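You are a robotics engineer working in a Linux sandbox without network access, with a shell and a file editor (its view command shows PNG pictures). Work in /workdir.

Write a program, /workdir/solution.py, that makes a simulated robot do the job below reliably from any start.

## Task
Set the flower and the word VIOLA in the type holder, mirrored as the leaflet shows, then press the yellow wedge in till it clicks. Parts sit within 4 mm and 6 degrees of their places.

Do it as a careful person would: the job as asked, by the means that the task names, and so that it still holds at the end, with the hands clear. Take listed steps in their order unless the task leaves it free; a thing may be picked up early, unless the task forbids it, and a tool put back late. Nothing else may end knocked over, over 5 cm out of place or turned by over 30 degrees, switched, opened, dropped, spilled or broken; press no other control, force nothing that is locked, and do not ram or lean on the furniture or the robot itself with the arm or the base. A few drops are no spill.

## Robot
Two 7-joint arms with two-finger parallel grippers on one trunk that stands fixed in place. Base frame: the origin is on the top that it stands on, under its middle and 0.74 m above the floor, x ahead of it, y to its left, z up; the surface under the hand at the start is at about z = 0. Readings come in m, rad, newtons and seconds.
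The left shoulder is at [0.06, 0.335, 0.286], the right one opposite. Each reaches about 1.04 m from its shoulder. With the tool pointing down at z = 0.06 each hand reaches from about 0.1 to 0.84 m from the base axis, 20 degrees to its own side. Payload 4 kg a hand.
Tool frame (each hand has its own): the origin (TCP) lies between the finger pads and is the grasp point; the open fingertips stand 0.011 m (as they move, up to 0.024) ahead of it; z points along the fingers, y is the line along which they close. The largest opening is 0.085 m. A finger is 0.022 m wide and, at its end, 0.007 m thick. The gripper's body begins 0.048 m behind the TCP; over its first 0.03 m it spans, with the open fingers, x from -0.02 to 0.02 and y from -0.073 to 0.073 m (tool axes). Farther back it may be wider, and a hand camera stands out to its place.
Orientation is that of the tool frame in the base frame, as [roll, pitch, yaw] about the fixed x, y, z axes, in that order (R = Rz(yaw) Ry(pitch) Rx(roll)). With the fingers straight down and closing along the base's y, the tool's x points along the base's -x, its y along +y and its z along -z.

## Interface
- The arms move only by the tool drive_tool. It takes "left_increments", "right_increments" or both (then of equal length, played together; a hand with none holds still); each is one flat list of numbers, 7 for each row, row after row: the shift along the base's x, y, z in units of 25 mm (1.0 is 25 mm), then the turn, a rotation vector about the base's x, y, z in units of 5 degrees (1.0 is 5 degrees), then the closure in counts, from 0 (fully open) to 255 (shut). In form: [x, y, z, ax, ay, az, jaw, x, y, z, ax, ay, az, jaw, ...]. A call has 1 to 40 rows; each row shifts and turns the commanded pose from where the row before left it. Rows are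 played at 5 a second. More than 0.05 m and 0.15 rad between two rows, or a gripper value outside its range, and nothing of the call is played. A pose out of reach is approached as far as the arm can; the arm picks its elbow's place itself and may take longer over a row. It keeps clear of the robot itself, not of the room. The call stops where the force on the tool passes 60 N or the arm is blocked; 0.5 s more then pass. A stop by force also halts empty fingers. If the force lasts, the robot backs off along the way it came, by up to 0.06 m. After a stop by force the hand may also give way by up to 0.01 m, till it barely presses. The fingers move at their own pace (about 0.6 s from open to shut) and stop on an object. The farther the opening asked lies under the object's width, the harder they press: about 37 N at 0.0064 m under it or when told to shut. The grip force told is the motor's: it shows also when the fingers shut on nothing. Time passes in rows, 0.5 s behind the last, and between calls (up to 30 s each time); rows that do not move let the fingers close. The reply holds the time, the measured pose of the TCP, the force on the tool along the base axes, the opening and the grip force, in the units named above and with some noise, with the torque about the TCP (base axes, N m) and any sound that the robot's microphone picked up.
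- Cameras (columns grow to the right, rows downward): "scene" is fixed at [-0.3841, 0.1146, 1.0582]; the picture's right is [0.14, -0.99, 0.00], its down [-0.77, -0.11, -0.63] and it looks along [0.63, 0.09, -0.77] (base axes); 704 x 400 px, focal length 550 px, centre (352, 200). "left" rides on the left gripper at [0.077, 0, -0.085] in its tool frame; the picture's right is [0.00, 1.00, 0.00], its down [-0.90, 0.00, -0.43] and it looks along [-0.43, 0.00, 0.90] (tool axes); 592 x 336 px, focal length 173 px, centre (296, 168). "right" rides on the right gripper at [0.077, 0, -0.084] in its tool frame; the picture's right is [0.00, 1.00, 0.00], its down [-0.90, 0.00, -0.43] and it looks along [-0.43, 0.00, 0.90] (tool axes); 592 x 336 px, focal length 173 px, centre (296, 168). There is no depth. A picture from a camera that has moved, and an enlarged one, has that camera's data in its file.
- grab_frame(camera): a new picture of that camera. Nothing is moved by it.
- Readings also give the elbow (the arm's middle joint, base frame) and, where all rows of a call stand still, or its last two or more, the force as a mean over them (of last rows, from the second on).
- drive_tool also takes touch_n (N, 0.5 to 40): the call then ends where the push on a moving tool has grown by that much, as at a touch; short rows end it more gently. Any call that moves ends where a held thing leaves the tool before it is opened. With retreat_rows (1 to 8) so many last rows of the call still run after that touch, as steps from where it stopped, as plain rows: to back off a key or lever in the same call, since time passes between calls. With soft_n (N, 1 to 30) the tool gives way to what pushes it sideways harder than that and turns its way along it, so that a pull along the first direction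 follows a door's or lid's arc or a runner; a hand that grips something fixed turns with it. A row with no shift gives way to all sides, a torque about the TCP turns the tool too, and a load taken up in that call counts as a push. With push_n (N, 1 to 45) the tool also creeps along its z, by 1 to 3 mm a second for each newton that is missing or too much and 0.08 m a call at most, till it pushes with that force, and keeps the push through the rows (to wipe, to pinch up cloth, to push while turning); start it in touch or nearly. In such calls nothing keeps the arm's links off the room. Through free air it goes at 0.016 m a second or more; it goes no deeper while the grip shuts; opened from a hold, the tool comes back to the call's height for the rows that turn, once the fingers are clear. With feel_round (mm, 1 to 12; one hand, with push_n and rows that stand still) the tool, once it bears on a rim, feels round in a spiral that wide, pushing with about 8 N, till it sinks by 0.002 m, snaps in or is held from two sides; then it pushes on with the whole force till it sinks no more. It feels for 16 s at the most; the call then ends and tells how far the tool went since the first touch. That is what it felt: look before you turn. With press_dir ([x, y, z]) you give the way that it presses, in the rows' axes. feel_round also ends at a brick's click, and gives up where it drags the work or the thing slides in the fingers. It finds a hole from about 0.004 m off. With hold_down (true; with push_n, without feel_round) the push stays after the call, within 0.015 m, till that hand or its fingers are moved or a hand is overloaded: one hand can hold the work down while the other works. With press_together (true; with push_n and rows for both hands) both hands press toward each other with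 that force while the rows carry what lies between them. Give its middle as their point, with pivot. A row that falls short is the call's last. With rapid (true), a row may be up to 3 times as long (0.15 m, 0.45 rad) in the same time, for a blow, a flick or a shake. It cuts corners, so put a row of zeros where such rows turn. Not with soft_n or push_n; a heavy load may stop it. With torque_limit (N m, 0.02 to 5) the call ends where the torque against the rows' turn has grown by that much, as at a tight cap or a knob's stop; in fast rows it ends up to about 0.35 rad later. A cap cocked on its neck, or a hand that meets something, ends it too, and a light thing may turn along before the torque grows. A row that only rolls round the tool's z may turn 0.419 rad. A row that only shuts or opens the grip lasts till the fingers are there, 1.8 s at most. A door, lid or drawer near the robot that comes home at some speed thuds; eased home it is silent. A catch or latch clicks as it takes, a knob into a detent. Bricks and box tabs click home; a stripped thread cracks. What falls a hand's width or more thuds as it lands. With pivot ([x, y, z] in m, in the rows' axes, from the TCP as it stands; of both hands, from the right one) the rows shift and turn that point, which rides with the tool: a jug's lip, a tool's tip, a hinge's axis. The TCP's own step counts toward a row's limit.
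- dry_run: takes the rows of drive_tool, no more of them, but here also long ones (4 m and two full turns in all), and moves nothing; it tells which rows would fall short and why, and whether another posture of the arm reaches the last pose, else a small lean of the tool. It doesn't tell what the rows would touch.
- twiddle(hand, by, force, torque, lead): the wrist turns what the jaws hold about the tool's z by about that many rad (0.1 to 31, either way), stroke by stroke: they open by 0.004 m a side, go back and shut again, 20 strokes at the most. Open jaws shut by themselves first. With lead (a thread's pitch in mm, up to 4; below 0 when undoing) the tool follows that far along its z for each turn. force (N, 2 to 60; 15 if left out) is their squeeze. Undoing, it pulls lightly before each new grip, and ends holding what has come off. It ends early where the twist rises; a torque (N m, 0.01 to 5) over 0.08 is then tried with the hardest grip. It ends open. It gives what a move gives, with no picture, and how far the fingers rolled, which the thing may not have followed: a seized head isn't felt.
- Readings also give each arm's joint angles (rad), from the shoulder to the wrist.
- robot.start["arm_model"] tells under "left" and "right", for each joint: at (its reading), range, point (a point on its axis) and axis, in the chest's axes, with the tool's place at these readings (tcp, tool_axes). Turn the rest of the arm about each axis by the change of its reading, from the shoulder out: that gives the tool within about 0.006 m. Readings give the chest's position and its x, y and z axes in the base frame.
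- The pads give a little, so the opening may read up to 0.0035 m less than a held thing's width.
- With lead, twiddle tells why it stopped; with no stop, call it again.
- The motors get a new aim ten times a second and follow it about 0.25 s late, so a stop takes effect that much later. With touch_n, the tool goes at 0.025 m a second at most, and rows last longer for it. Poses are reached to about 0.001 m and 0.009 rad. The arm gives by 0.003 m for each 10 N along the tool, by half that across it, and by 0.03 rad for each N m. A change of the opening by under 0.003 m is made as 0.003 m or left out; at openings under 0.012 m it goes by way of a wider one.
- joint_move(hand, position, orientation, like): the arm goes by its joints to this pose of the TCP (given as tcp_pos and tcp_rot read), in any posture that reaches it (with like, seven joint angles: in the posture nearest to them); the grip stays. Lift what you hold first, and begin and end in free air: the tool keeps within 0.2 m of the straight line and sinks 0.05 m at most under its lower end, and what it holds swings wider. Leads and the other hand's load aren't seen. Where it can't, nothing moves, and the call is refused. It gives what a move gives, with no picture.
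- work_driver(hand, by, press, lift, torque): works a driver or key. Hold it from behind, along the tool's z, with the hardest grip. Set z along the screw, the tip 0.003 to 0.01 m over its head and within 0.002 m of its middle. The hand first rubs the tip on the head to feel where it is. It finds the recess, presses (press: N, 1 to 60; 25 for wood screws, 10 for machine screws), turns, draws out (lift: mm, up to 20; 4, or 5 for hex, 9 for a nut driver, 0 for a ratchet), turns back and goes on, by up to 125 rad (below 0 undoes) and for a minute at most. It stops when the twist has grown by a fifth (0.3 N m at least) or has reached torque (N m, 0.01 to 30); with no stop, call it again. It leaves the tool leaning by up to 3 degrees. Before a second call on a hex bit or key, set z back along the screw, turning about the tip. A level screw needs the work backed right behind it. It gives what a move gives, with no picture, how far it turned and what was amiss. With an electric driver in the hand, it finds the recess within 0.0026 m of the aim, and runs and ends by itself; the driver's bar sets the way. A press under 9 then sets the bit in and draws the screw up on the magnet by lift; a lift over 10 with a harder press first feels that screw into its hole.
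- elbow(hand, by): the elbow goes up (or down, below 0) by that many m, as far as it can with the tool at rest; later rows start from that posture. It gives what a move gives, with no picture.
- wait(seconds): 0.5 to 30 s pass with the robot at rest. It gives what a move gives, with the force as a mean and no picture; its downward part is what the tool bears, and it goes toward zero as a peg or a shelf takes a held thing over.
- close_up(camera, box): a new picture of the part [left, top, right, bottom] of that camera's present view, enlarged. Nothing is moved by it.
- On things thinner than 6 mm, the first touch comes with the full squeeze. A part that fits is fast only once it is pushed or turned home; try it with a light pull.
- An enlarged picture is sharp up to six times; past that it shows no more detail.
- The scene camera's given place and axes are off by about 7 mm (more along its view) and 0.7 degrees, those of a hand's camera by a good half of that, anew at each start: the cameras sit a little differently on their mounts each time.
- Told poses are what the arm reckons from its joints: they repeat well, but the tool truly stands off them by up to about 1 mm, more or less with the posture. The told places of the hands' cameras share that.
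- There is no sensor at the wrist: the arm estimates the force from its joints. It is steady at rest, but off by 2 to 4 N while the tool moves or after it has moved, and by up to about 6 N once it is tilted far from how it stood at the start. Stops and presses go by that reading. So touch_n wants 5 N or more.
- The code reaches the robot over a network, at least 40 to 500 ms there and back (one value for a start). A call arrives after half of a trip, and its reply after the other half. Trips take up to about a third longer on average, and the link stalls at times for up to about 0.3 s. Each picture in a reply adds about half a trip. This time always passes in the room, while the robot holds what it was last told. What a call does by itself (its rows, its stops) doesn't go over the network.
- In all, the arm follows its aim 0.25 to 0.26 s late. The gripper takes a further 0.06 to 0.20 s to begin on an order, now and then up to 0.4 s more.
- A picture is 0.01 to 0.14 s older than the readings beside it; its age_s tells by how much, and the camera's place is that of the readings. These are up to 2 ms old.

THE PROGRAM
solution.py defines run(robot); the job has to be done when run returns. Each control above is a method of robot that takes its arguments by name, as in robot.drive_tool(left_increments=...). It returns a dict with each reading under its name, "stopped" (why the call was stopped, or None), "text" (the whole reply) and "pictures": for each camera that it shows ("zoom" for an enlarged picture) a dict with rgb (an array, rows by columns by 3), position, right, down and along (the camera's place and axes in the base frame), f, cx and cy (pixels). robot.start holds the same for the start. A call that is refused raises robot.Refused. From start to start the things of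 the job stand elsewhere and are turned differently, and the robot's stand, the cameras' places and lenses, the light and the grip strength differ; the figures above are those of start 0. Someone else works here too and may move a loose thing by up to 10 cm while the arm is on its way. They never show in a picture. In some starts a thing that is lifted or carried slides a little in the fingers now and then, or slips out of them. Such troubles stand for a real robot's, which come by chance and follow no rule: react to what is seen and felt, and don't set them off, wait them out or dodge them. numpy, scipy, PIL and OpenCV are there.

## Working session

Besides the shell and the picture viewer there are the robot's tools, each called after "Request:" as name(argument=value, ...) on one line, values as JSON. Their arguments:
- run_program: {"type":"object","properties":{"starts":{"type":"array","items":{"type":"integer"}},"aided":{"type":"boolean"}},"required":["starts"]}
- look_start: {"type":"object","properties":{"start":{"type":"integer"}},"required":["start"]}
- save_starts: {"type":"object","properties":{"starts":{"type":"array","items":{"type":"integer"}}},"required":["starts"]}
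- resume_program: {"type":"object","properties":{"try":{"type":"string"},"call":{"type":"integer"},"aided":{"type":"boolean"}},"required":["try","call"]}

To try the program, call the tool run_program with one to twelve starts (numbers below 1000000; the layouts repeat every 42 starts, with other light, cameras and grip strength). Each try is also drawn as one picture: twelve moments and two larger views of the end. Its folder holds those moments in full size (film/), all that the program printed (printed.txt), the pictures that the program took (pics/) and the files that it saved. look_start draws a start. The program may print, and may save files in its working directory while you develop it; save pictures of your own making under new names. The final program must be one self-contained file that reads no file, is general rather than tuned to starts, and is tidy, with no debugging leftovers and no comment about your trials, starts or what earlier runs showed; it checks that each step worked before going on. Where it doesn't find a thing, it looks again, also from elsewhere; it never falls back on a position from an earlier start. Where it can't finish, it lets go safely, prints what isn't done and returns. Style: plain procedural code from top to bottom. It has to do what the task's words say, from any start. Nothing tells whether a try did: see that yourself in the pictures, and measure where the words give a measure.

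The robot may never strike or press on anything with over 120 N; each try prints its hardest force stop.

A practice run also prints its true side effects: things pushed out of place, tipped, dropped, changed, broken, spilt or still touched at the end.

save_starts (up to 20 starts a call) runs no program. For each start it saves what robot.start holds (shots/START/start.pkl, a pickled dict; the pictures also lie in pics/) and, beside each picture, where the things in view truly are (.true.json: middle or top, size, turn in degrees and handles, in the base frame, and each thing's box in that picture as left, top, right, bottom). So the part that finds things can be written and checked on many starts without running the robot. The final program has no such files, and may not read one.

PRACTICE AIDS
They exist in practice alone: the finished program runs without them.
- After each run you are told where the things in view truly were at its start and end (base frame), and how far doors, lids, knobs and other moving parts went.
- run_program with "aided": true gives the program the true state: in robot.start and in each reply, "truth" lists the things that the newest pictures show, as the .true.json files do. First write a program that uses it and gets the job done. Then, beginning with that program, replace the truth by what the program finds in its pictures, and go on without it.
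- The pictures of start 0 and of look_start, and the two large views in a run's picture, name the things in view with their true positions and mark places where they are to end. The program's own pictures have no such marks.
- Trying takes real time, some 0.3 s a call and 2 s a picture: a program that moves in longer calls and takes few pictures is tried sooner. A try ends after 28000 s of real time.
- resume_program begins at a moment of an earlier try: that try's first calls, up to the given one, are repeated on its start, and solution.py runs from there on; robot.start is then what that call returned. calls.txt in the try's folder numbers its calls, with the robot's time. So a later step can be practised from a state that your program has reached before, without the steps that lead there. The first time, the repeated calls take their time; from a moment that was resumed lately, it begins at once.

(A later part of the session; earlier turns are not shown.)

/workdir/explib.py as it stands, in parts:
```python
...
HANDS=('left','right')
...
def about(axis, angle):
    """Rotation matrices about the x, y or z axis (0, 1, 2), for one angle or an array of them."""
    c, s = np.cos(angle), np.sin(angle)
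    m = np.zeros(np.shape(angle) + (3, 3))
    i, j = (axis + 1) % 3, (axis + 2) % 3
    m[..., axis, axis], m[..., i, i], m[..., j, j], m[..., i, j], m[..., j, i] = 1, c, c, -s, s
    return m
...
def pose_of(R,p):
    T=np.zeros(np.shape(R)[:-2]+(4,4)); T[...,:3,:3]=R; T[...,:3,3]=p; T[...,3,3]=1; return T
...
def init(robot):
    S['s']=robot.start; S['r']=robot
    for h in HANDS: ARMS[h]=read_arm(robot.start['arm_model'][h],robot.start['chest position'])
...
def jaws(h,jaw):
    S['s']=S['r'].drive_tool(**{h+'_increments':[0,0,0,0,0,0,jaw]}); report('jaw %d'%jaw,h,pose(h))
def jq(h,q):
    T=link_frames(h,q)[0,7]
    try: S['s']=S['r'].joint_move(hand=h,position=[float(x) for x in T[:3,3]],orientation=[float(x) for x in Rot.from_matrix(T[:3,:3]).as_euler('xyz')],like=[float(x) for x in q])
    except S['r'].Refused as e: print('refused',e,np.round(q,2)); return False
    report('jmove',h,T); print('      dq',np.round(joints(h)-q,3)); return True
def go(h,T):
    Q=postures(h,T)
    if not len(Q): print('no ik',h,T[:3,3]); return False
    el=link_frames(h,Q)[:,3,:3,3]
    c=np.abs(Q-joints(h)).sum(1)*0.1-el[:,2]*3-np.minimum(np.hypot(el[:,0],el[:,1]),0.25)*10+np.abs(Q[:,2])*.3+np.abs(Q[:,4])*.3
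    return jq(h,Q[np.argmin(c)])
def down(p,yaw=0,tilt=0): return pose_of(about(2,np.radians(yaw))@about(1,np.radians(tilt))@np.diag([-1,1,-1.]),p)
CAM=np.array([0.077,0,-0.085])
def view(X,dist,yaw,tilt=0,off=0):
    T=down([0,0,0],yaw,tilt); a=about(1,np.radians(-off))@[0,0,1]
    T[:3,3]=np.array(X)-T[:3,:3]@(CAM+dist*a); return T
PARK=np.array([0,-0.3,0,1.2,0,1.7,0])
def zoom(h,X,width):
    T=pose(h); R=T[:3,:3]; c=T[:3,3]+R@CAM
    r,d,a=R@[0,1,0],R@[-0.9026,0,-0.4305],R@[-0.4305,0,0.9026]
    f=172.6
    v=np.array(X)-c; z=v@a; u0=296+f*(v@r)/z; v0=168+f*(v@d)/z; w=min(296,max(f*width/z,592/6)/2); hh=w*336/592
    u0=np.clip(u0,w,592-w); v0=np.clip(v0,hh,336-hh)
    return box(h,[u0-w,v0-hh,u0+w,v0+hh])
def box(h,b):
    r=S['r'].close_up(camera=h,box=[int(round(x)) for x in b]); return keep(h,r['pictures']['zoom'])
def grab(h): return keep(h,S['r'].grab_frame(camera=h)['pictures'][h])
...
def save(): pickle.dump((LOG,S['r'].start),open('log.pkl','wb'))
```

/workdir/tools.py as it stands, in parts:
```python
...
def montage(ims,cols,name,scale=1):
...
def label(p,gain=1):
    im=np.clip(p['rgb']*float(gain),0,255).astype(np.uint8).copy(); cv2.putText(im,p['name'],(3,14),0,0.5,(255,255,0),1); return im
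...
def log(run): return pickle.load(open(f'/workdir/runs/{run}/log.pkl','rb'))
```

Request:
run_program(starts=[19,61,103,145], aided=true)

```text
start 19: the program ran to its end; ended at 148 s after 68 calls; force stops 0; side effects: none; picture: runs/008_start19/film.png
truly, at the start (base frame, m): type holder middle [0.242, -0.079, 0.014], turned 99.0 degrees; flower block middle [0.123, -0.133, 0.013], turned 94.0 degrees; letter v block middle [0.186, 0.066, 0.013], turned -86.0 degrees; letter i block middle [0.364, -0.114, 0.013], turned 138.0 degrees; letter o block middle [0.332, -0.064, 0.013], turned 100.0 degrees; letter l block middle [0.343, -0.227, 0.013], turned 82.0 degrees; letter a block middle [0.145, -0.014, 0.013], turned -125.0 degrees; yellow wedge middle [0.379, -0.01, 0.008], turned 108.0 degrees; leaflet middle [0.567, -0.111, 0.133], turned -80.0 degrees; letter t block middle [0.228, 0.09, 0.013], turned -86.0 degrees; letter f block middle [0.228, -0.33, 0.013], turned -96.0 degrees
truly, at the end (base frame, m): type holder middle [0.242, -0.079, 0.014], turned 99.0 degrees; flower block middle [0.123, -0.133, 0.013], turned 94.0 degrees; letter v block middle [0.186, 0.066, 0.013], turned -86.0 degrees; letter i block middle [0.364, -0.114, 0.013], turned 138.0 degrees; letter o block middle [0.332, -0.064, 0.013], turned 100.0 degrees; letter l block middle [0.343, -0.227, 0.013], turned 82.0 degrees; letter a block middle [0.145, -0.014, 0.013], turned -125.0 degrees; yellow wedge middle [0.379, -0.01, 0.008], turned 108.0 degrees; letter t block middle [0.228, 0.09, 0.013], turned -86.0 degrees; leaflet middle [0.567, -0.111, 0.133], turned -80.0 degrees; letter f block middle [0.228, -0.33, 0.013], turned -96.0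 degrees
  0.1147] err [0.     0.     0.0001] [0. 0. 0.] None [1.023, 0.375, 0.028, 2.129, -0.021, 0.639, -2.548] F [0.1, -0.4, 0.4] 0.0851 0.1
jmove right t 121.6 [0.242  0.006  0.2049] err [ 0.0003 -0.0004  0.    ] [ 0.004  0.001 -0.001] None [0.974, 0.532, -0.309, 1.58, 0.26, 1.395, -2.93] F [0.2, -0.9, 0.9] 0.0851 0.1
      dq [ 0.004 -0.005  0.011  0.005 -0.005 -0.006  0.007]
move right t 122.6 [0.2423 0.0056 0.2049] err [-0.0001 -0.0001 -0.0001] [0.    0.    0.002] None [0.974, 0.532, -0.309, 1.58, 0.26, 1.395, -2.93] F [0.1, -1.0, 0.8] 0.0851 0.0
jmove right t 128.6 [ 0.2235 -0.0757  0.2029] err [-0.0002 -0.0005  0.    ] [-0.001  0.    -0.   ] None [0.916, 0.127, -0.087, 2.096, 0.014, 0.918, -1.187] F [0.9, 0.2, -0.1] 0.0851 0.0
      dq [-0.08   0.002 -0.089 -0.003  0.014 -0.    -0.018]
move right t 129.7 [ 0.2233 -0.0762  0.2029] err [ 0.      0.0001 -0.0001] [-0.001  0.     0.   ] None [0.918, 0.129, -0.087, 2.096, 0.014, 0.918, -1.187] F [0.9, 0.3, 0.0] 0.0851 0.1
jmove right t 131.9 [ 0.201  -0.0718  0.0953] err [ 0.0005  0.0001 -0.0003] [-0.002  0.    -0.   ] None [1.044, 0.353, -0.026, 2.292, 0.017, 0.499, -1.258] F [0.0, 1.1, 2.4] 0.0851 0.1
      dq [-0.022  0.003 -0.026 -0.003  0.017  0.002 -0.017]
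move right t 132.9 [ 0.2015 -0.0717  0.095 ] err [0.0001 0.0001 0.0003] [ 0.001 -0.    -0.   ] None [1.044, 0.351, -0.026, 2.292, 0.017, 0.499, -1.258] F [0.1, 1.2, 2.2] 0.0851 0.1
jmove right t 139.5 [ 0.242  -0.1165  0.1148] err [-0.0001  0.0002 -0.0002] [ 0.002 -0.001 -0.002] None [0.805, 0.278, -0.066, 2.307, 0.031, 0.557, 0.674] F [-1.2, 1.0, -0.5] 0.0851 0.1
      dq [-0.055  0.004 -0.067 -0.002  0.031 -0.002 -0.037]
move right t 140.5 [ 0.2419 -0.1163  0.1146] err [-0.0001  0.0001  0.0001] [0. 0. 0.] None [0.805, 0.276, -0.066, 2.307, 0.031, 0.557, 0.674] F [-1.1, 1.1, -0.6] 0.0851 0.0
jmove right t 144.0 [ 0.242  -0.164   0.2049] err [-0.0004  0.0001  0.0001] [-0.     0.001  0.   ] None [0.312, -0.105, 0.0, 2.402, -0.475, 0.792, 1.588] F [-0.3, 0.2, -1.2] 0.0851 0.0
      dq [-0.004 -0.001 -0.004  0.001 -0.     0.     0.001]
move right t 145.1 [ 0.2416 -0.1639  0.205 ] err [ 0.      0.     -0.0002] [0.    0.    0.001] None [0.314, -0.105, 0.002, 2.402, -0.475, 0.792, 1.588] F [-0.5, 0.3, -1.2] 0.0851 0.0
jmove right t 148.1 [ 0.2842 -0.079   0.1766] err [-0.0001  0.0003 -0.0002] [-0.004  0.003 -0.004] None [0.819, 0.246, -0.024, 2.047, 0.007, 0.852, 2.292] F [-1.2, -0.7, 1.2] 0.0851 0.1
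      dq [-0.019  0.004 -0.025 -0.006  0.007  0.005 -0.013]

start 61: the program ran to its end; ended at 176 s after 68 calls; force stops 0; side effects: none; picture: runs/008_start61/film.png
truly, at the start (base frame, m): type holder middle [0.242, -0.079, 0.014], turned 99.0 degrees; flower block middle [0.123, -0.133, 0.013], turned 94.0 degrees; letter v block middle [0.186, 0.066, 0.013], turned -86.0 degrees; letter i block middle [0.364, -0.114, 0.013], turned 138.0 degrees; letter o block middle [0.332, -0.064, 0.013], turned 100.0 degrees; letter l block middle [0.343, -0.227, 0.013], turned 82.0 degrees; letter a block middle [0.145, -0.014, 0.013], turned -125.0 degrees; yellow wedge middle [0.379, -0.01, 0.008], turned 108.0 degrees; leaflet middle [0.567, -0.111, 0.133], turned -80.0 degrees; letter f block middle [0.228, -0.33, 0.013], turned -96.0 degrees; letter t block middle [0.228, 0.09, 0.013], turned -86.0 degrees
truly, at the end (base frame, m): type holder middle [0.242, -0.079, 0.014], turned 99.0 degrees; flower block middle [0.123, -0.133, 0.013], turned 94.0 degrees; letter v block middle [0.186, 0.066, 0.013], turned -86.0 degrees; letter i block middle [0.364, -0.114, 0.013], turned 138.0 degrees; letter o block middle [0.332, -0.064, 0.013], turned 100.0 degrees; letter l block middle [0.343, -0.227, 0.013], turned 82.0 degrees; letter a block middle [0.145, -0.014, 0.013], turned -125.0 degrees; yellow wedge middle [0.379, -0.01, 0.008], turned 108.0 degrees; letter t block middle [0.228, 0.09, 0.013], turned -86.0 degrees; leaflet middle [0.567, -0.111, 0.133], turned -80.0 degrees; letter f block middle [0.228, -0.33, 0.013], turned -96.0 degrees
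move right t 138.8 [ 0.242  -0.0413  0.1148] err [ 0.     -0.0001  0.    ] [0. 0. 0.] None [1.031, 0.377, 0.033, 2.128, -0.019, 0.641, -2.552] F [1.7, 1.0, 0.8] 0.0853 0.2
jmove right t 142.8 [0.242  0.006  0.2049] err [ 0.0002 -0.0004 -0.0005] [ 0.002 -0.003 -0.001] None [0.972, 0.534, -0.318, 1.58, 0.267, 1.398, -2.939] F [1.5, 1.1, 0.4] 0.0853 0.1
      dq [ 0.002 -0.002  0.002  0.004  0.002 -0.002 -0.002]
move right t 144.3 [0.2422 0.0056 0.2044] err [ 0.     -0.0001 -0.0001] [0. 0. 0.] None [0.972, 0.534, -0.318, 1.58, 0.267, 1.396, -2.939] F [1.4, 1.1, 0.0] 0.0853 0.0
jmove right t 151.2 [ 0.2235 -0.0757  0.2029] err [ 0.0001  0.     -0.0006] [-0.    -0.004 -0.   ] None [0.908, 0.129, -0.101, 2.096, 0.021, 0.916, -1.196] F [2.4, 2.1, 1.0] 0.0853 0.0
      dq [-0.088  0.004 -0.103 -0.003  0.021 -0.002 -0.028]
move right t 152.6 [ 0.2236 -0.0757  0.2023] err [0.     0.0001 0.0001] [0. 0. 0.] None [0.908, 0.129, -0.101, 2.096, 0.021, 0.916, -1.196] F [2.6, 1.8, 1.2] 0.0853 0.0
jmove right t 155.6 [ 0.201  -0.0718  0.0953] err [-0.0005  0.0003 -0.0002] [-0.002 -0.004 -0.   ] None [1.049, 0.351, -0.028, 2.293, 0.028, 0.496, -1.276] F [1.6, 1.0, 1.1] 0.0853 0.1
      dq [-0.017  0.001 -0.028 -0.002  0.028 -0.001 -0.036]
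move right t 156.9 [ 0.2005 -0.0715  0.0951] err [ 0.0001 -0.0001  0.0003] [ 0.002 -0.     0.   ] None [1.049, 0.351, -0.028, 2.293, 0.028, 0.497, -1.274] F [1.5, 1.0, 1.0] 0.0853 0.0
jmove right t 164.4 [ 0.242  -0.1165  0.1148] err [ 0.0005 -0.      0.0003] [ 0.003  0.    -0.002] None [0.805, 0.274, -0.061, 2.307, 0.028, 0.557, 0.682] F [1.0, 0.8, -0.6] 0.0853 0.0
      dq [-0.055  0.    -0.062 -0.002  0.028 -0.001 -0.03 ]
move right t 165.8 [ 0.2425 -0.1165  0.1151] err [-0.0001  0.     -0.0001] [0. 0. 0.] None [0.806, 0.274, -0.061, 2.309, 0.028, 0.557, 0.681] F [1.0, 0.9, -0.6] 0.0853 0.1
jmove right t 170.1 [ 0.242  -0.164   0.2049] err [ 0.0001  0.0001 -0.0001] [-0.    -0.003  0.004] None [0.316, -0.105, 0.002, 2.402, -0.475, 0.789, 1.59] F [2.2, 0.6, 0.2] 0.0853 0.1
      dq [ 0.001 -0.001 -0.002  0.001 -0.    -0.003  0.002]
move right t 171.5 [ 0.2421 -0.1639  0.2048] err [ 0.      0.     -0.0001] [0. 0. 0.] None [0.318, -0.105, 0.002, 2.402, -0.475, 0.789, 1.588] F [2.2, 0.5, -0.1] 0.0853 0.0
jmove right t 175.3 [ 0.2842 -0.079   0.1766] err [ 0.0004  0.0003 -0.0004] [-0.004  0.002 -0.005] None [0.831, 0.246, -0.01, 2.049, 0.005, 0.85, 2.293] F [1.8, 1.5, 0.5] 0.0853 0.0
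      dq [-0.007  0.004 -0.011 -0.004  0.005  0.003 -0.012]

start 103: the program ran to its end; ended at 158 s after 68 calls; force stops 0; side effects: none; picture: runs/008_start103/film.png
truly, at the start (base frame, m): type holder middle [0.242, -0.079, 0.014], turned 99.0 degrees; flower block middle [0.123, -0.133, 0.013], turned 94.0 degrees; letter v block middle [0.186, 0.066, 0.013], turned -86.0 degrees; letter i block middle [0.364, -0.114, 0.013], turned 138.0 degrees; letter o block middle [0.332, -0.064, 0.013], turned 100.0 degrees; letter l block middle [0.343, -0.227, 0.013], turned 82.0 degrees; letter a block middle [0.145, -0.014, 0.013], turned -125.0 degrees; yellow wedge middle [0.379, -0.01, 0.008], turned 108.0 degrees; leaflet middle [0.567, -0.111, 0.133], turned -80.0 degrees; letter f block middle [0.228, -0.33, 0.013], turned -96.0 degrees; letter t block middle [0.228, 0.09, 0.013], turned -86.0 degrees
truly, at the end (base frame, m): type holder middle [0.242, -0.079, 0.014], turned 99.0 degrees; flower block middle [0.123, -0.133, 0.013], turned 94.0 degrees; letter v block middle [0.186, 0.066, 0.013], turned -86.0 degrees; letter i block middle [0.364, -0.114, 0.013], turned 138.0 degrees; letter o block middle [0.332, -0.064, 0.013], turned 100.0 degrees; letter l block middle [0.343, -0.227, 0.013], turned 82.0 degrees; letter a block middle [0.145, -0.014, 0.013], turned -125.0 degrees; yellow wedge middle [0.379, -0.01, 0.008], turned 108.0 degrees; letter t block middle [0.228, 0.09, 0.013], turned -86.0 degrees; leaflet middle [0.567, -0.111, 0.133], turned -80.0 degrees; letter f block middle [0.228, -0.33, 0.013], turned -96.0 degrees
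.025]
move right t 125.1 [ 0.2425 -0.0419  0.1148] err [0. 0. 0.] [-0.     0.     0.001] None [1.021, 0.375, 0.026, 2.131, -0.017, 0.635, -2.55] F [1.1, 0.3, 1.2] 0.0853 0.0
jmove right t 128.6 [0.242  0.006  0.2049] err [ 0.0001  0.0002 -0.0005] [ 0.004 -0.001  0.   ] None [0.97, 0.536, -0.319, 1.58, 0.265, 1.395, -2.937] F [1.3, 0.0, -1.8] 0.0853 0.1
      dq [-0.001 -0.001  0.     0.005 -0.    -0.006 -0.   ]
move right t 129.7 [0.2421 0.0062 0.2044] err [0.0001 0.     0.0001] [0. 0. 0.] None [0.97, 0.534, -0.319, 1.58, 0.265, 1.395, -2.937] F [1.2, 0.0, -1.8] 0.0853 0.1
jmove right t 136.1 [ 0.2235 -0.0757  0.2029] err [-0.0004 -0.0003  0.    ] [-0.001  0.     0.001] None [0.956, 0.126, -0.044, 2.098, 0.007, 0.918, -1.178] F [1.9, 2.1, -0.8] 0.0853 0.0
      dq [-0.041  0.001 -0.046 -0.     0.007  0.    -0.009]
move right t 137.2 [ 0.2231 -0.076   0.2029] err [ 0.      0.0001 -0.0002] [0. 0. 0.] None [0.956, 0.126, -0.044, 2.098, 0.007, 0.918, -1.178] F [2.0, 2.0, -1.0] 0.0853 0.0
jmove right t 139.7 [ 0.201  -0.0718  0.0953] err [-0.0004 -0.0003 -0.0004] [-0.001  0.     0.002] None [1.066, 0.351, -0.003, 2.295, 0.003, 0.496, -1.244] F [1.3, 0.6, 0.9] 0.0853 0.0
      dq [-0.001  0.001 -0.003  0.     0.003 -0.001 -0.003]
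move right t 140.9 [ 0.2006 -0.0721  0.0949] err [ 0.0003 -0.0001  0.0004] [-0.    -0.    -0.001] None [1.065, 0.349, -0.003, 2.295, 0.003, 0.496, -1.244] F [1.5, 1.4, 0.9] 0.0853 0.0
jmove right t 147.7 [ 0.242  -0.1165  0.1148] err [-0.0001 -0.      0.0001] [ 0.002 -0.001  0.001] None [0.834, 0.274, -0.03, 2.309, 0.012, 0.557, 0.7] F [1.2, 1.1, 0.4] 0.0853 0.0
      dq [-0.027  0.    -0.031 -0.     0.012 -0.001 -0.011]
move right t 148.8 [ 0.2419 -0.1165  0.1149] err [-0.0001  0.     -0.0002] [0. 0. 0.] None [0.834, 0.274, -0.03, 2.309, 0.012, 0.557, 0.7] F [1.5, 1.0, 0.3] 0.0853 0.0
jmove right t 152.7 [ 0.242  -0.164   0.2049] err [ 0.0002 -0.0002 -0.0003] [-0.002 -0.001 -0.002] None [0.405, -0.106, 0.082, 2.403, -0.461, 0.784, 1.566] F [0.6, 0.7, -0.9] 0.0853 0.1
      dq [ 0.088 -0.002  0.078  0.002  0.014 -0.007 -0.02 ]
move right t 153.8 [ 0.2422 -0.1642  0.2046] err [ 0.      0.0001 -0.0001] [0. 0. 0.] None [0.405, -0.105, 0.082, 2.403, -0.461, 0.784, 1.566] F [0.7, 0.5, -0.9] 0.0853 0.0
jmove right t 157.2 [ 0.2842 -0.079   0.1766] err [-0.0005 -0.0002 -0.0005] [ 0.002 -0.    -0.   ] None [0.82, 0.243, -0.021, 2.054, 0.005, 0.845, 2.297] F [0.7, 0.4, -0.2] 0.0853 0.0
      dq [-0.018  0.001 -0.022  0.001  0.005 -0.002 -0.007]

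start 145: the program ran to its end; ended at 146 s after 68 calls; force stops 0; side effects: none; picture: runs/008_start145/film.png
truly, at the start (base frame, m): type holder middle [0.242, -0.079, 0.014], turned 99.0 degrees; flower block middle [0.123, -0.133, 0.013], turned 94.0 degrees; letter v block middle [0.186, 0.066, 0.013], turned -86.0 degrees; letter i block middle [0.364, -0.114, 0.013], turned 138.0 degrees; letter o block middle [0.332, -0.064, 0.013], turned 100.0 degrees; letter l block middle [0.343, -0.227, 0.013], turned 82.0 degrees; letter a block middle [0.145, -0.014, 0.013], turned -125.0 degrees; yellow wedge middle [0.379, -0.01, 0.008], turned 108.0 degrees; leaflet middle [0.567, -0.111, 0.133], turned -80.0 degrees; letter t block middle [0.228, 0.09, 0.013], turned -86.0 degrees; letter f block middle [0.228, -0.33, 0.013], turned -96.0 degrees
truly, at the end (base frame, m): type holder middle [0.242, -0.079, 0.014], turned 99.0 degrees; flower block middle [0.123, -0.133, 0.013], turned 94.0 degrees; letter v block middle [0.186, 0.066, 0.013], turned -86.0 degrees; letter i block middle [0.364, -0.114, 0.013], turned 138.0 degrees; letter o block middle [0.332, -0.064, 0.013], turned 100.0 degrees; letter l block middle [0.343, -0.227, 0.013], turned 82.0 degrees; letter a block middle [0.145, -0.014, 0.013], turned -125.0 degrees; yellow wedge middle [0.379, -0.01, 0.008], turned 108.0 degrees; letter t block middle [0.228, 0.09, 0.013], turned -86.0 degrees; leaflet middle [0.567, -0.111, 0.133], turned -80.0 degrees; letter f block middle [0.228, -0.33, 0.013], turned -96.0 degrees
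4]
move right t 116.3 [ 0.2425 -0.0419  0.1145] err [0.0001 0.0001 0.0001] [0. 0. 0.] None [1.038, 0.377, 0.051, 2.129, -0.035, 0.639, -2.531] F [1.6, -0.6, -0.6] 0.0852 0.0
jmove right t 119.4 [0.242  0.006  0.2049] err [ 0.     -0.0004 -0.0001] [ 0.     0.003 -0.001] None [0.983, 0.534, -0.297, 1.576, 0.253, 1.398, -2.923] F [-0.2, 0.7, -1.9] 0.0852 0.1
      dq [ 0.012 -0.003  0.023  0.001 -0.012 -0.003  0.014]
move right t 120.4 [0.242  0.0056 0.2048] err [ 0.     -0.0001  0.    ] [0. 0. 0.] None [0.984, 0.534, -0.295, 1.576, 0.253, 1.398, -2.923] F [-0.1, 0.5, -1.6] 0.0852 0.0
jmove right t 126.4 [ 0.2235 -0.0757  0.2029] err [ 0.0001 -0.0005  0.    ] [-0.002  0.     0.002] None [0.932, 0.129, -0.07, 2.094, 0.012, 0.92, -1.182] F [1.1, 0.1, 0.1] 0.0852 0.0
      dq [-0.065  0.004 -0.072 -0.004  0.012  0.001 -0.013]
move right t 127.3 [ 0.2236 -0.0762  0.2029] err [0.0001 0.0002 0.0001] [0. 0. 0.] None [0.934, 0.129, -0.07, 2.094, 0.012, 0.922, -1.183] F [1.0, 0.0, 0.0] 0.0852 0.1
jmove right t 129.5 [ 0.201  -0.0718  0.0953] err [-0.0001 -0.0001 -0.0003] [-0.002  0.     0.002] None [1.049, 0.353, -0.024, 2.292, 0.019, 0.499, -1.26] F [1.2, 0.7, -1.0] 0.0852 0.0
      dq [-0.018  0.004 -0.024 -0.003  0.019  0.001 -0.019]
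move right t 130.5 [ 0.2009 -0.0719  0.095 ] err [ 0.     -0.0001  0.0003] [0. 0. 0.] None [1.049, 0.351, -0.024, 2.292, 0.019, 0.499, -1.26] F [1.2, 0.7, -1.2] 0.0852 0.0
jmove right t 137.0 [ 0.242  -0.1165  0.1148] err [ 0.0001 -0.      0.0001] [ 0.002 -0.002  0.002] None [0.805, 0.276, -0.066, 2.309, 0.035, 0.555, 0.674] F [1.2, 1.7, -2.1] 0.0852 0.0
      dq [-0.056  0.002 -0.067  0.001  0.035 -0.004 -0.037]
move right t 138.0 [ 0.2421 -0.1165  0.1149] err [-0.0001  0.     -0.0001] [0. 0. 0.] None [0.806, 0.276, -0.066, 2.309, 0.035, 0.555, 0.674] F [1.3, 1.6, -2.0] 0.0852 0.1
jmove right t 141.5 [ 0.242  -0.164   0.2049] err [-0.0003 -0.0004  0.0002] [ 0.002 -0.    -0.004] None [0.326, -0.106, 0.017, 2.403, -0.476, 0.791, 1.587] F [2.0, -1.4, -2.3] 0.0852 0.0
      dq [ 0.009 -0.002  0.013  0.003 -0.002 -0.001  0.002]
move right t 142.4 [ 0.2417 -0.1644  0.2051] err [ 0.0001  0.     -0.0002] [0. 0. 0.] None [0.328, -0.106, 0.017, 2.403, -0.475, 0.791, 1.587] F [2.2, -1.4, -2.3] 0.0852 0.0
jmove right t 145.4 [ 0.2842 -0.079   0.1766] err [ 0.0004  0.0004 -0.0006] [-0.006  0.002 -0.   ] None [0.827, 0.248, -0.014, 2.047, 0.007, 0.852, 2.295] F [0.5, -1.9, 0.0] 0.0852 0.1
      dq [-0.012  0.006 -0.015 -0.005  0.007  0.005 -0.009]
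```

```bash
cd /workdir; cp explib.py solution.py; cat >> solution.py <<'E'
def aim(c,X,up=(0,0,1)):
    a=np.array(X,float)-c; a/=np.linalg.norm(a); r=np.cross(up,a); r/=np.linalg.norm(r); x=np.cross(r,a)
    R=np.column_stack([x,r,a])@about(1,np.radians(10)); return pose_of(R,c-R@CAM)
def run(robot):
    init(robot)
    T={t['name']:t for t in robot.start['truth']}
    try:
        for h in HANDS: box(h,[170,180,422,323])
        jq('left',PARK); h='right'
        for k,t in T.items():
            if 'block' in k or 'wedge' in k:
                X=np.array(t['centre'])+[0,0,0.012]
                for yaw in (0,-45,45,90):
                    if go(h,view(X,0.15,yaw,0,0)): zoom(h,X,0.07); break
        go('right',down([0.33,-0.25,0.3],0))
        go('left',aim(np.array([0.33,0.3,0.45]),[0.33,-0.25,0.42]))
        for yaw,jaw in ((0,0),(0,170),(90,170),(90,0),(90,120),(90,255),(-90,120)):
            go('right',down([0.33,-0.25,0.3],yaw)); jaws('right',jaw); zoom('left',[0.33,-0.25,0.40],0.5)
        grab('left'); jaws('right',0)
        jq('right',PARK)
        for c,X in (([0.33,0.25,0.3],[0,0,0.1]),([0.33,0.25,0.4],[0,0,0.6]),([0.45,0.0,0.4],[0,0,0.1]),([0.0,0.25,0.3],[0,0,0.05])):
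            if go('left',aim(np.array(c),X)): grab('left'); zoom('left',X,0.4)
    finally: save()
E
```

```text
(no output)
```

Request:
run_program(starts=[19], aided=true)

```text
start 19: the program ran to its end; ended at 88 s after 51 calls; force stops 0; side effects: none; picture: runs/009_start19/film.png
truly, at the start (base frame, m): type holder middle [0.242, -0.079, 0.014], turned 99.0 degrees; flower block middle [0.123, -0.133, 0.013], turned 94.0 degrees; letter v block middle [0.186, 0.066, 0.013], turned -86.0 degrees; letter i block middle [0.364, -0.114, 0.013], turned 138.0 degrees; letter o block middle [0.332, -0.064, 0.013], turned 100.0 degrees; letter l block middle [0.343, -0.227, 0.013], turned 82.0 degrees; letter a block middle [0.145, -0.014, 0.013], turned -125.0 degrees; yellow wedge middle [0.379, -0.01, 0.008], turned 108.0 degrees; leaflet middle [0.567, -0.111, 0.133], turned -80.0 degrees; letter t block middle [0.228, 0.09, 0.013], turned -86.0 degrees; letter f block middle [0.228, -0.33, 0.013], turned -96.0 degrees
truly, at the end (base frame, m): type holder middle [0.242, -0.079, 0.014], turned 99.0 degrees; flower block middle [0.123, -0.133, 0.013], turned 94.0 degrees; letter v block middle [0.186, 0.066, 0.013], turned -86.0 degrees; letter i block middle [0.364, -0.114, 0.013], turned 138.0 degrees; letter o block middle [0.332, -0.064, 0.013], turned 100.0 degrees; letter l block middle [0.343, -0.227, 0.013], turned 82.0 degrees; letter a block middle [0.145, -0.014, 0.013], turned -125.0 degrees; yellow wedge middle [0.379, -0.01, 0.008], turned 108.0 degrees; letter t block middle [0.228, 0.09, 0.013], turned -86.0 degrees
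.044, -0.017, 1.927, -0.003, 1.255, -1.843] F [-0.2, -1.2, 2.0] 0.0285 0.0
jmove right t 62.5 [ 0.33 -0.25  0.3 ] err [ 0.0001  0.0001 -0.0002] [ 0.003 -0.002  0.006] None [0.262, -0.044, -0.017, 1.927, -0.003, 1.255, -1.843] F [-0.2, -1.2, 1.9] 0.0285 0.0
      dq [-0.024 -0.002 -0.019  0.002 -0.003 -0.003  0.011]
jaw 0 right t 63.9 [ 0.3301 -0.2498  0.2997] err [0. 0. 0.] [0. 0. 0.] None [0.26, -0.044, -0.017, 1.927, -0.003, 1.255, -1.85] F [-0.4, -1.5, 1.2] 0.0851 0.0
jmove right t 64.9 [ 0.33 -0.25  0.3 ] err [ 0.0001  0.0002 -0.0003] [ 0.004 -0.002 -0.002] None [0.26, -0.044, -0.017, 1.927, -0.003, 1.255, -1.85] F [-0.3, -1.5, 1.1] 0.0851 0.2
      dq [-0.026 -0.002 -0.019  0.002 -0.003 -0.003  0.004]
jaw 120 right t 66.1 [ 0.3301 -0.2499  0.2997] err [0. 0. 0.] [0. 0. 0.] None [0.26, -0.044, -0.017, 1.927, -0.003, 1.255, -1.85] F [-0.3, -1.4, 1.1] 0.0451 0.1
jmove right t 67.1 [ 0.33 -0.25  0.3 ] err [ 0.0001  0.0002 -0.0003] [ 0.004 -0.002 -0.002] None [0.26, -0.044, -0.017, 1.927, -0.003, 1.255, -1.85] F [-0.4, -1.5, 1.2] 0.0451 0.0
      dq [-0.026 -0.002 -0.019  0.002 -0.003 -0.003  0.004]
jaw 255 right t 68.3 [ 0.3301 -0.2498  0.2997] err [0. 0. 0.] [0. 0. 0.] None [0.26, -0.044, -0.017, 1.927, -0.003, 1.255, -1.85] F [-0.3, -1.4, 1.3] 0.0 18.6
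jmove right t 78.3 [ 0.33 -0.25  0.3 ] err [ 0.      0.0003 -0.0003] [-0.002 -0.001 -0.002] None [0.333, -0.042, 0.045, 1.927, 0.003, 1.258, 1.281] F [0.2, -0.4, 0.9] 0.0 18.7
      dq [ 0.048 -0.     0.042  0.002  0.003  0.    -0.007]
jaw 120 right t 79.6 [ 0.33   -0.2497  0.2996] err [0. 0. 0.] [0. 0. 0.] None [0.333, -0.042, 0.045, 1.927, 0.003, 1.258, 1.281] F [0.1, -0.3, 0.8] 0.0448 0.0
jaw 0 right t 81.1 [ 0.33   -0.2497  0.2996] err [0. 0. 0.] [0. 0. 0.] None [0.333, -0.042, 0.045, 1.927, 0.003, 1.258, 1.281] F [0.1, -0.3, 0.9] 0.0848 0.0
jmove right t 85.7 [ 0.3415 -0.3285  0.6181] err [-0.0001  0.0003 -0.0001] [-0.001  0.005 -0.001] None [-0.023, -0.297, -0.012, 1.196, -0.009, 1.705, 0.007] F [-0.7, -2.2, -0.2] 0.0848 0.0
      dq [-0.023  0.003 -0.012 -0.004 -0.009  0.005  0.007]
jmove left t 87.4 [0.2391 0.1812 0.3128] err [-0.0005  0.0005 -0.0001] [-0.     0.002 -0.002] None [-0.014, 0.318, -0.003, 1.913, -0.51, 1.731, -0.497] F [-0.7, 0.5, 0.9] 0.0851 0.1
      dq [-0.004  0.003 -0.004 -0.001  0.001  0.001  0.   ]
refused it found no way there; nothing moved [-0.78  0.95 -1.16  1.72 -0.78  1.91 -1.22]
no ik left [0.33534932 0.         0.39696334]
no ik left [0.         0.1381713  0.27453746]
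```

```bash
cd /workdir; python -c "
from tools import *
L,st=log('009_start19')
print(len(L))
montage([label(p,1.2)[:,110:480] for p in L[2:11]],5,'tmp/m1.png',1)
montage([label(p,1.5) for p in L[11:]],3,'tmp/m2.png',1.05)
"
```

```text
21
```

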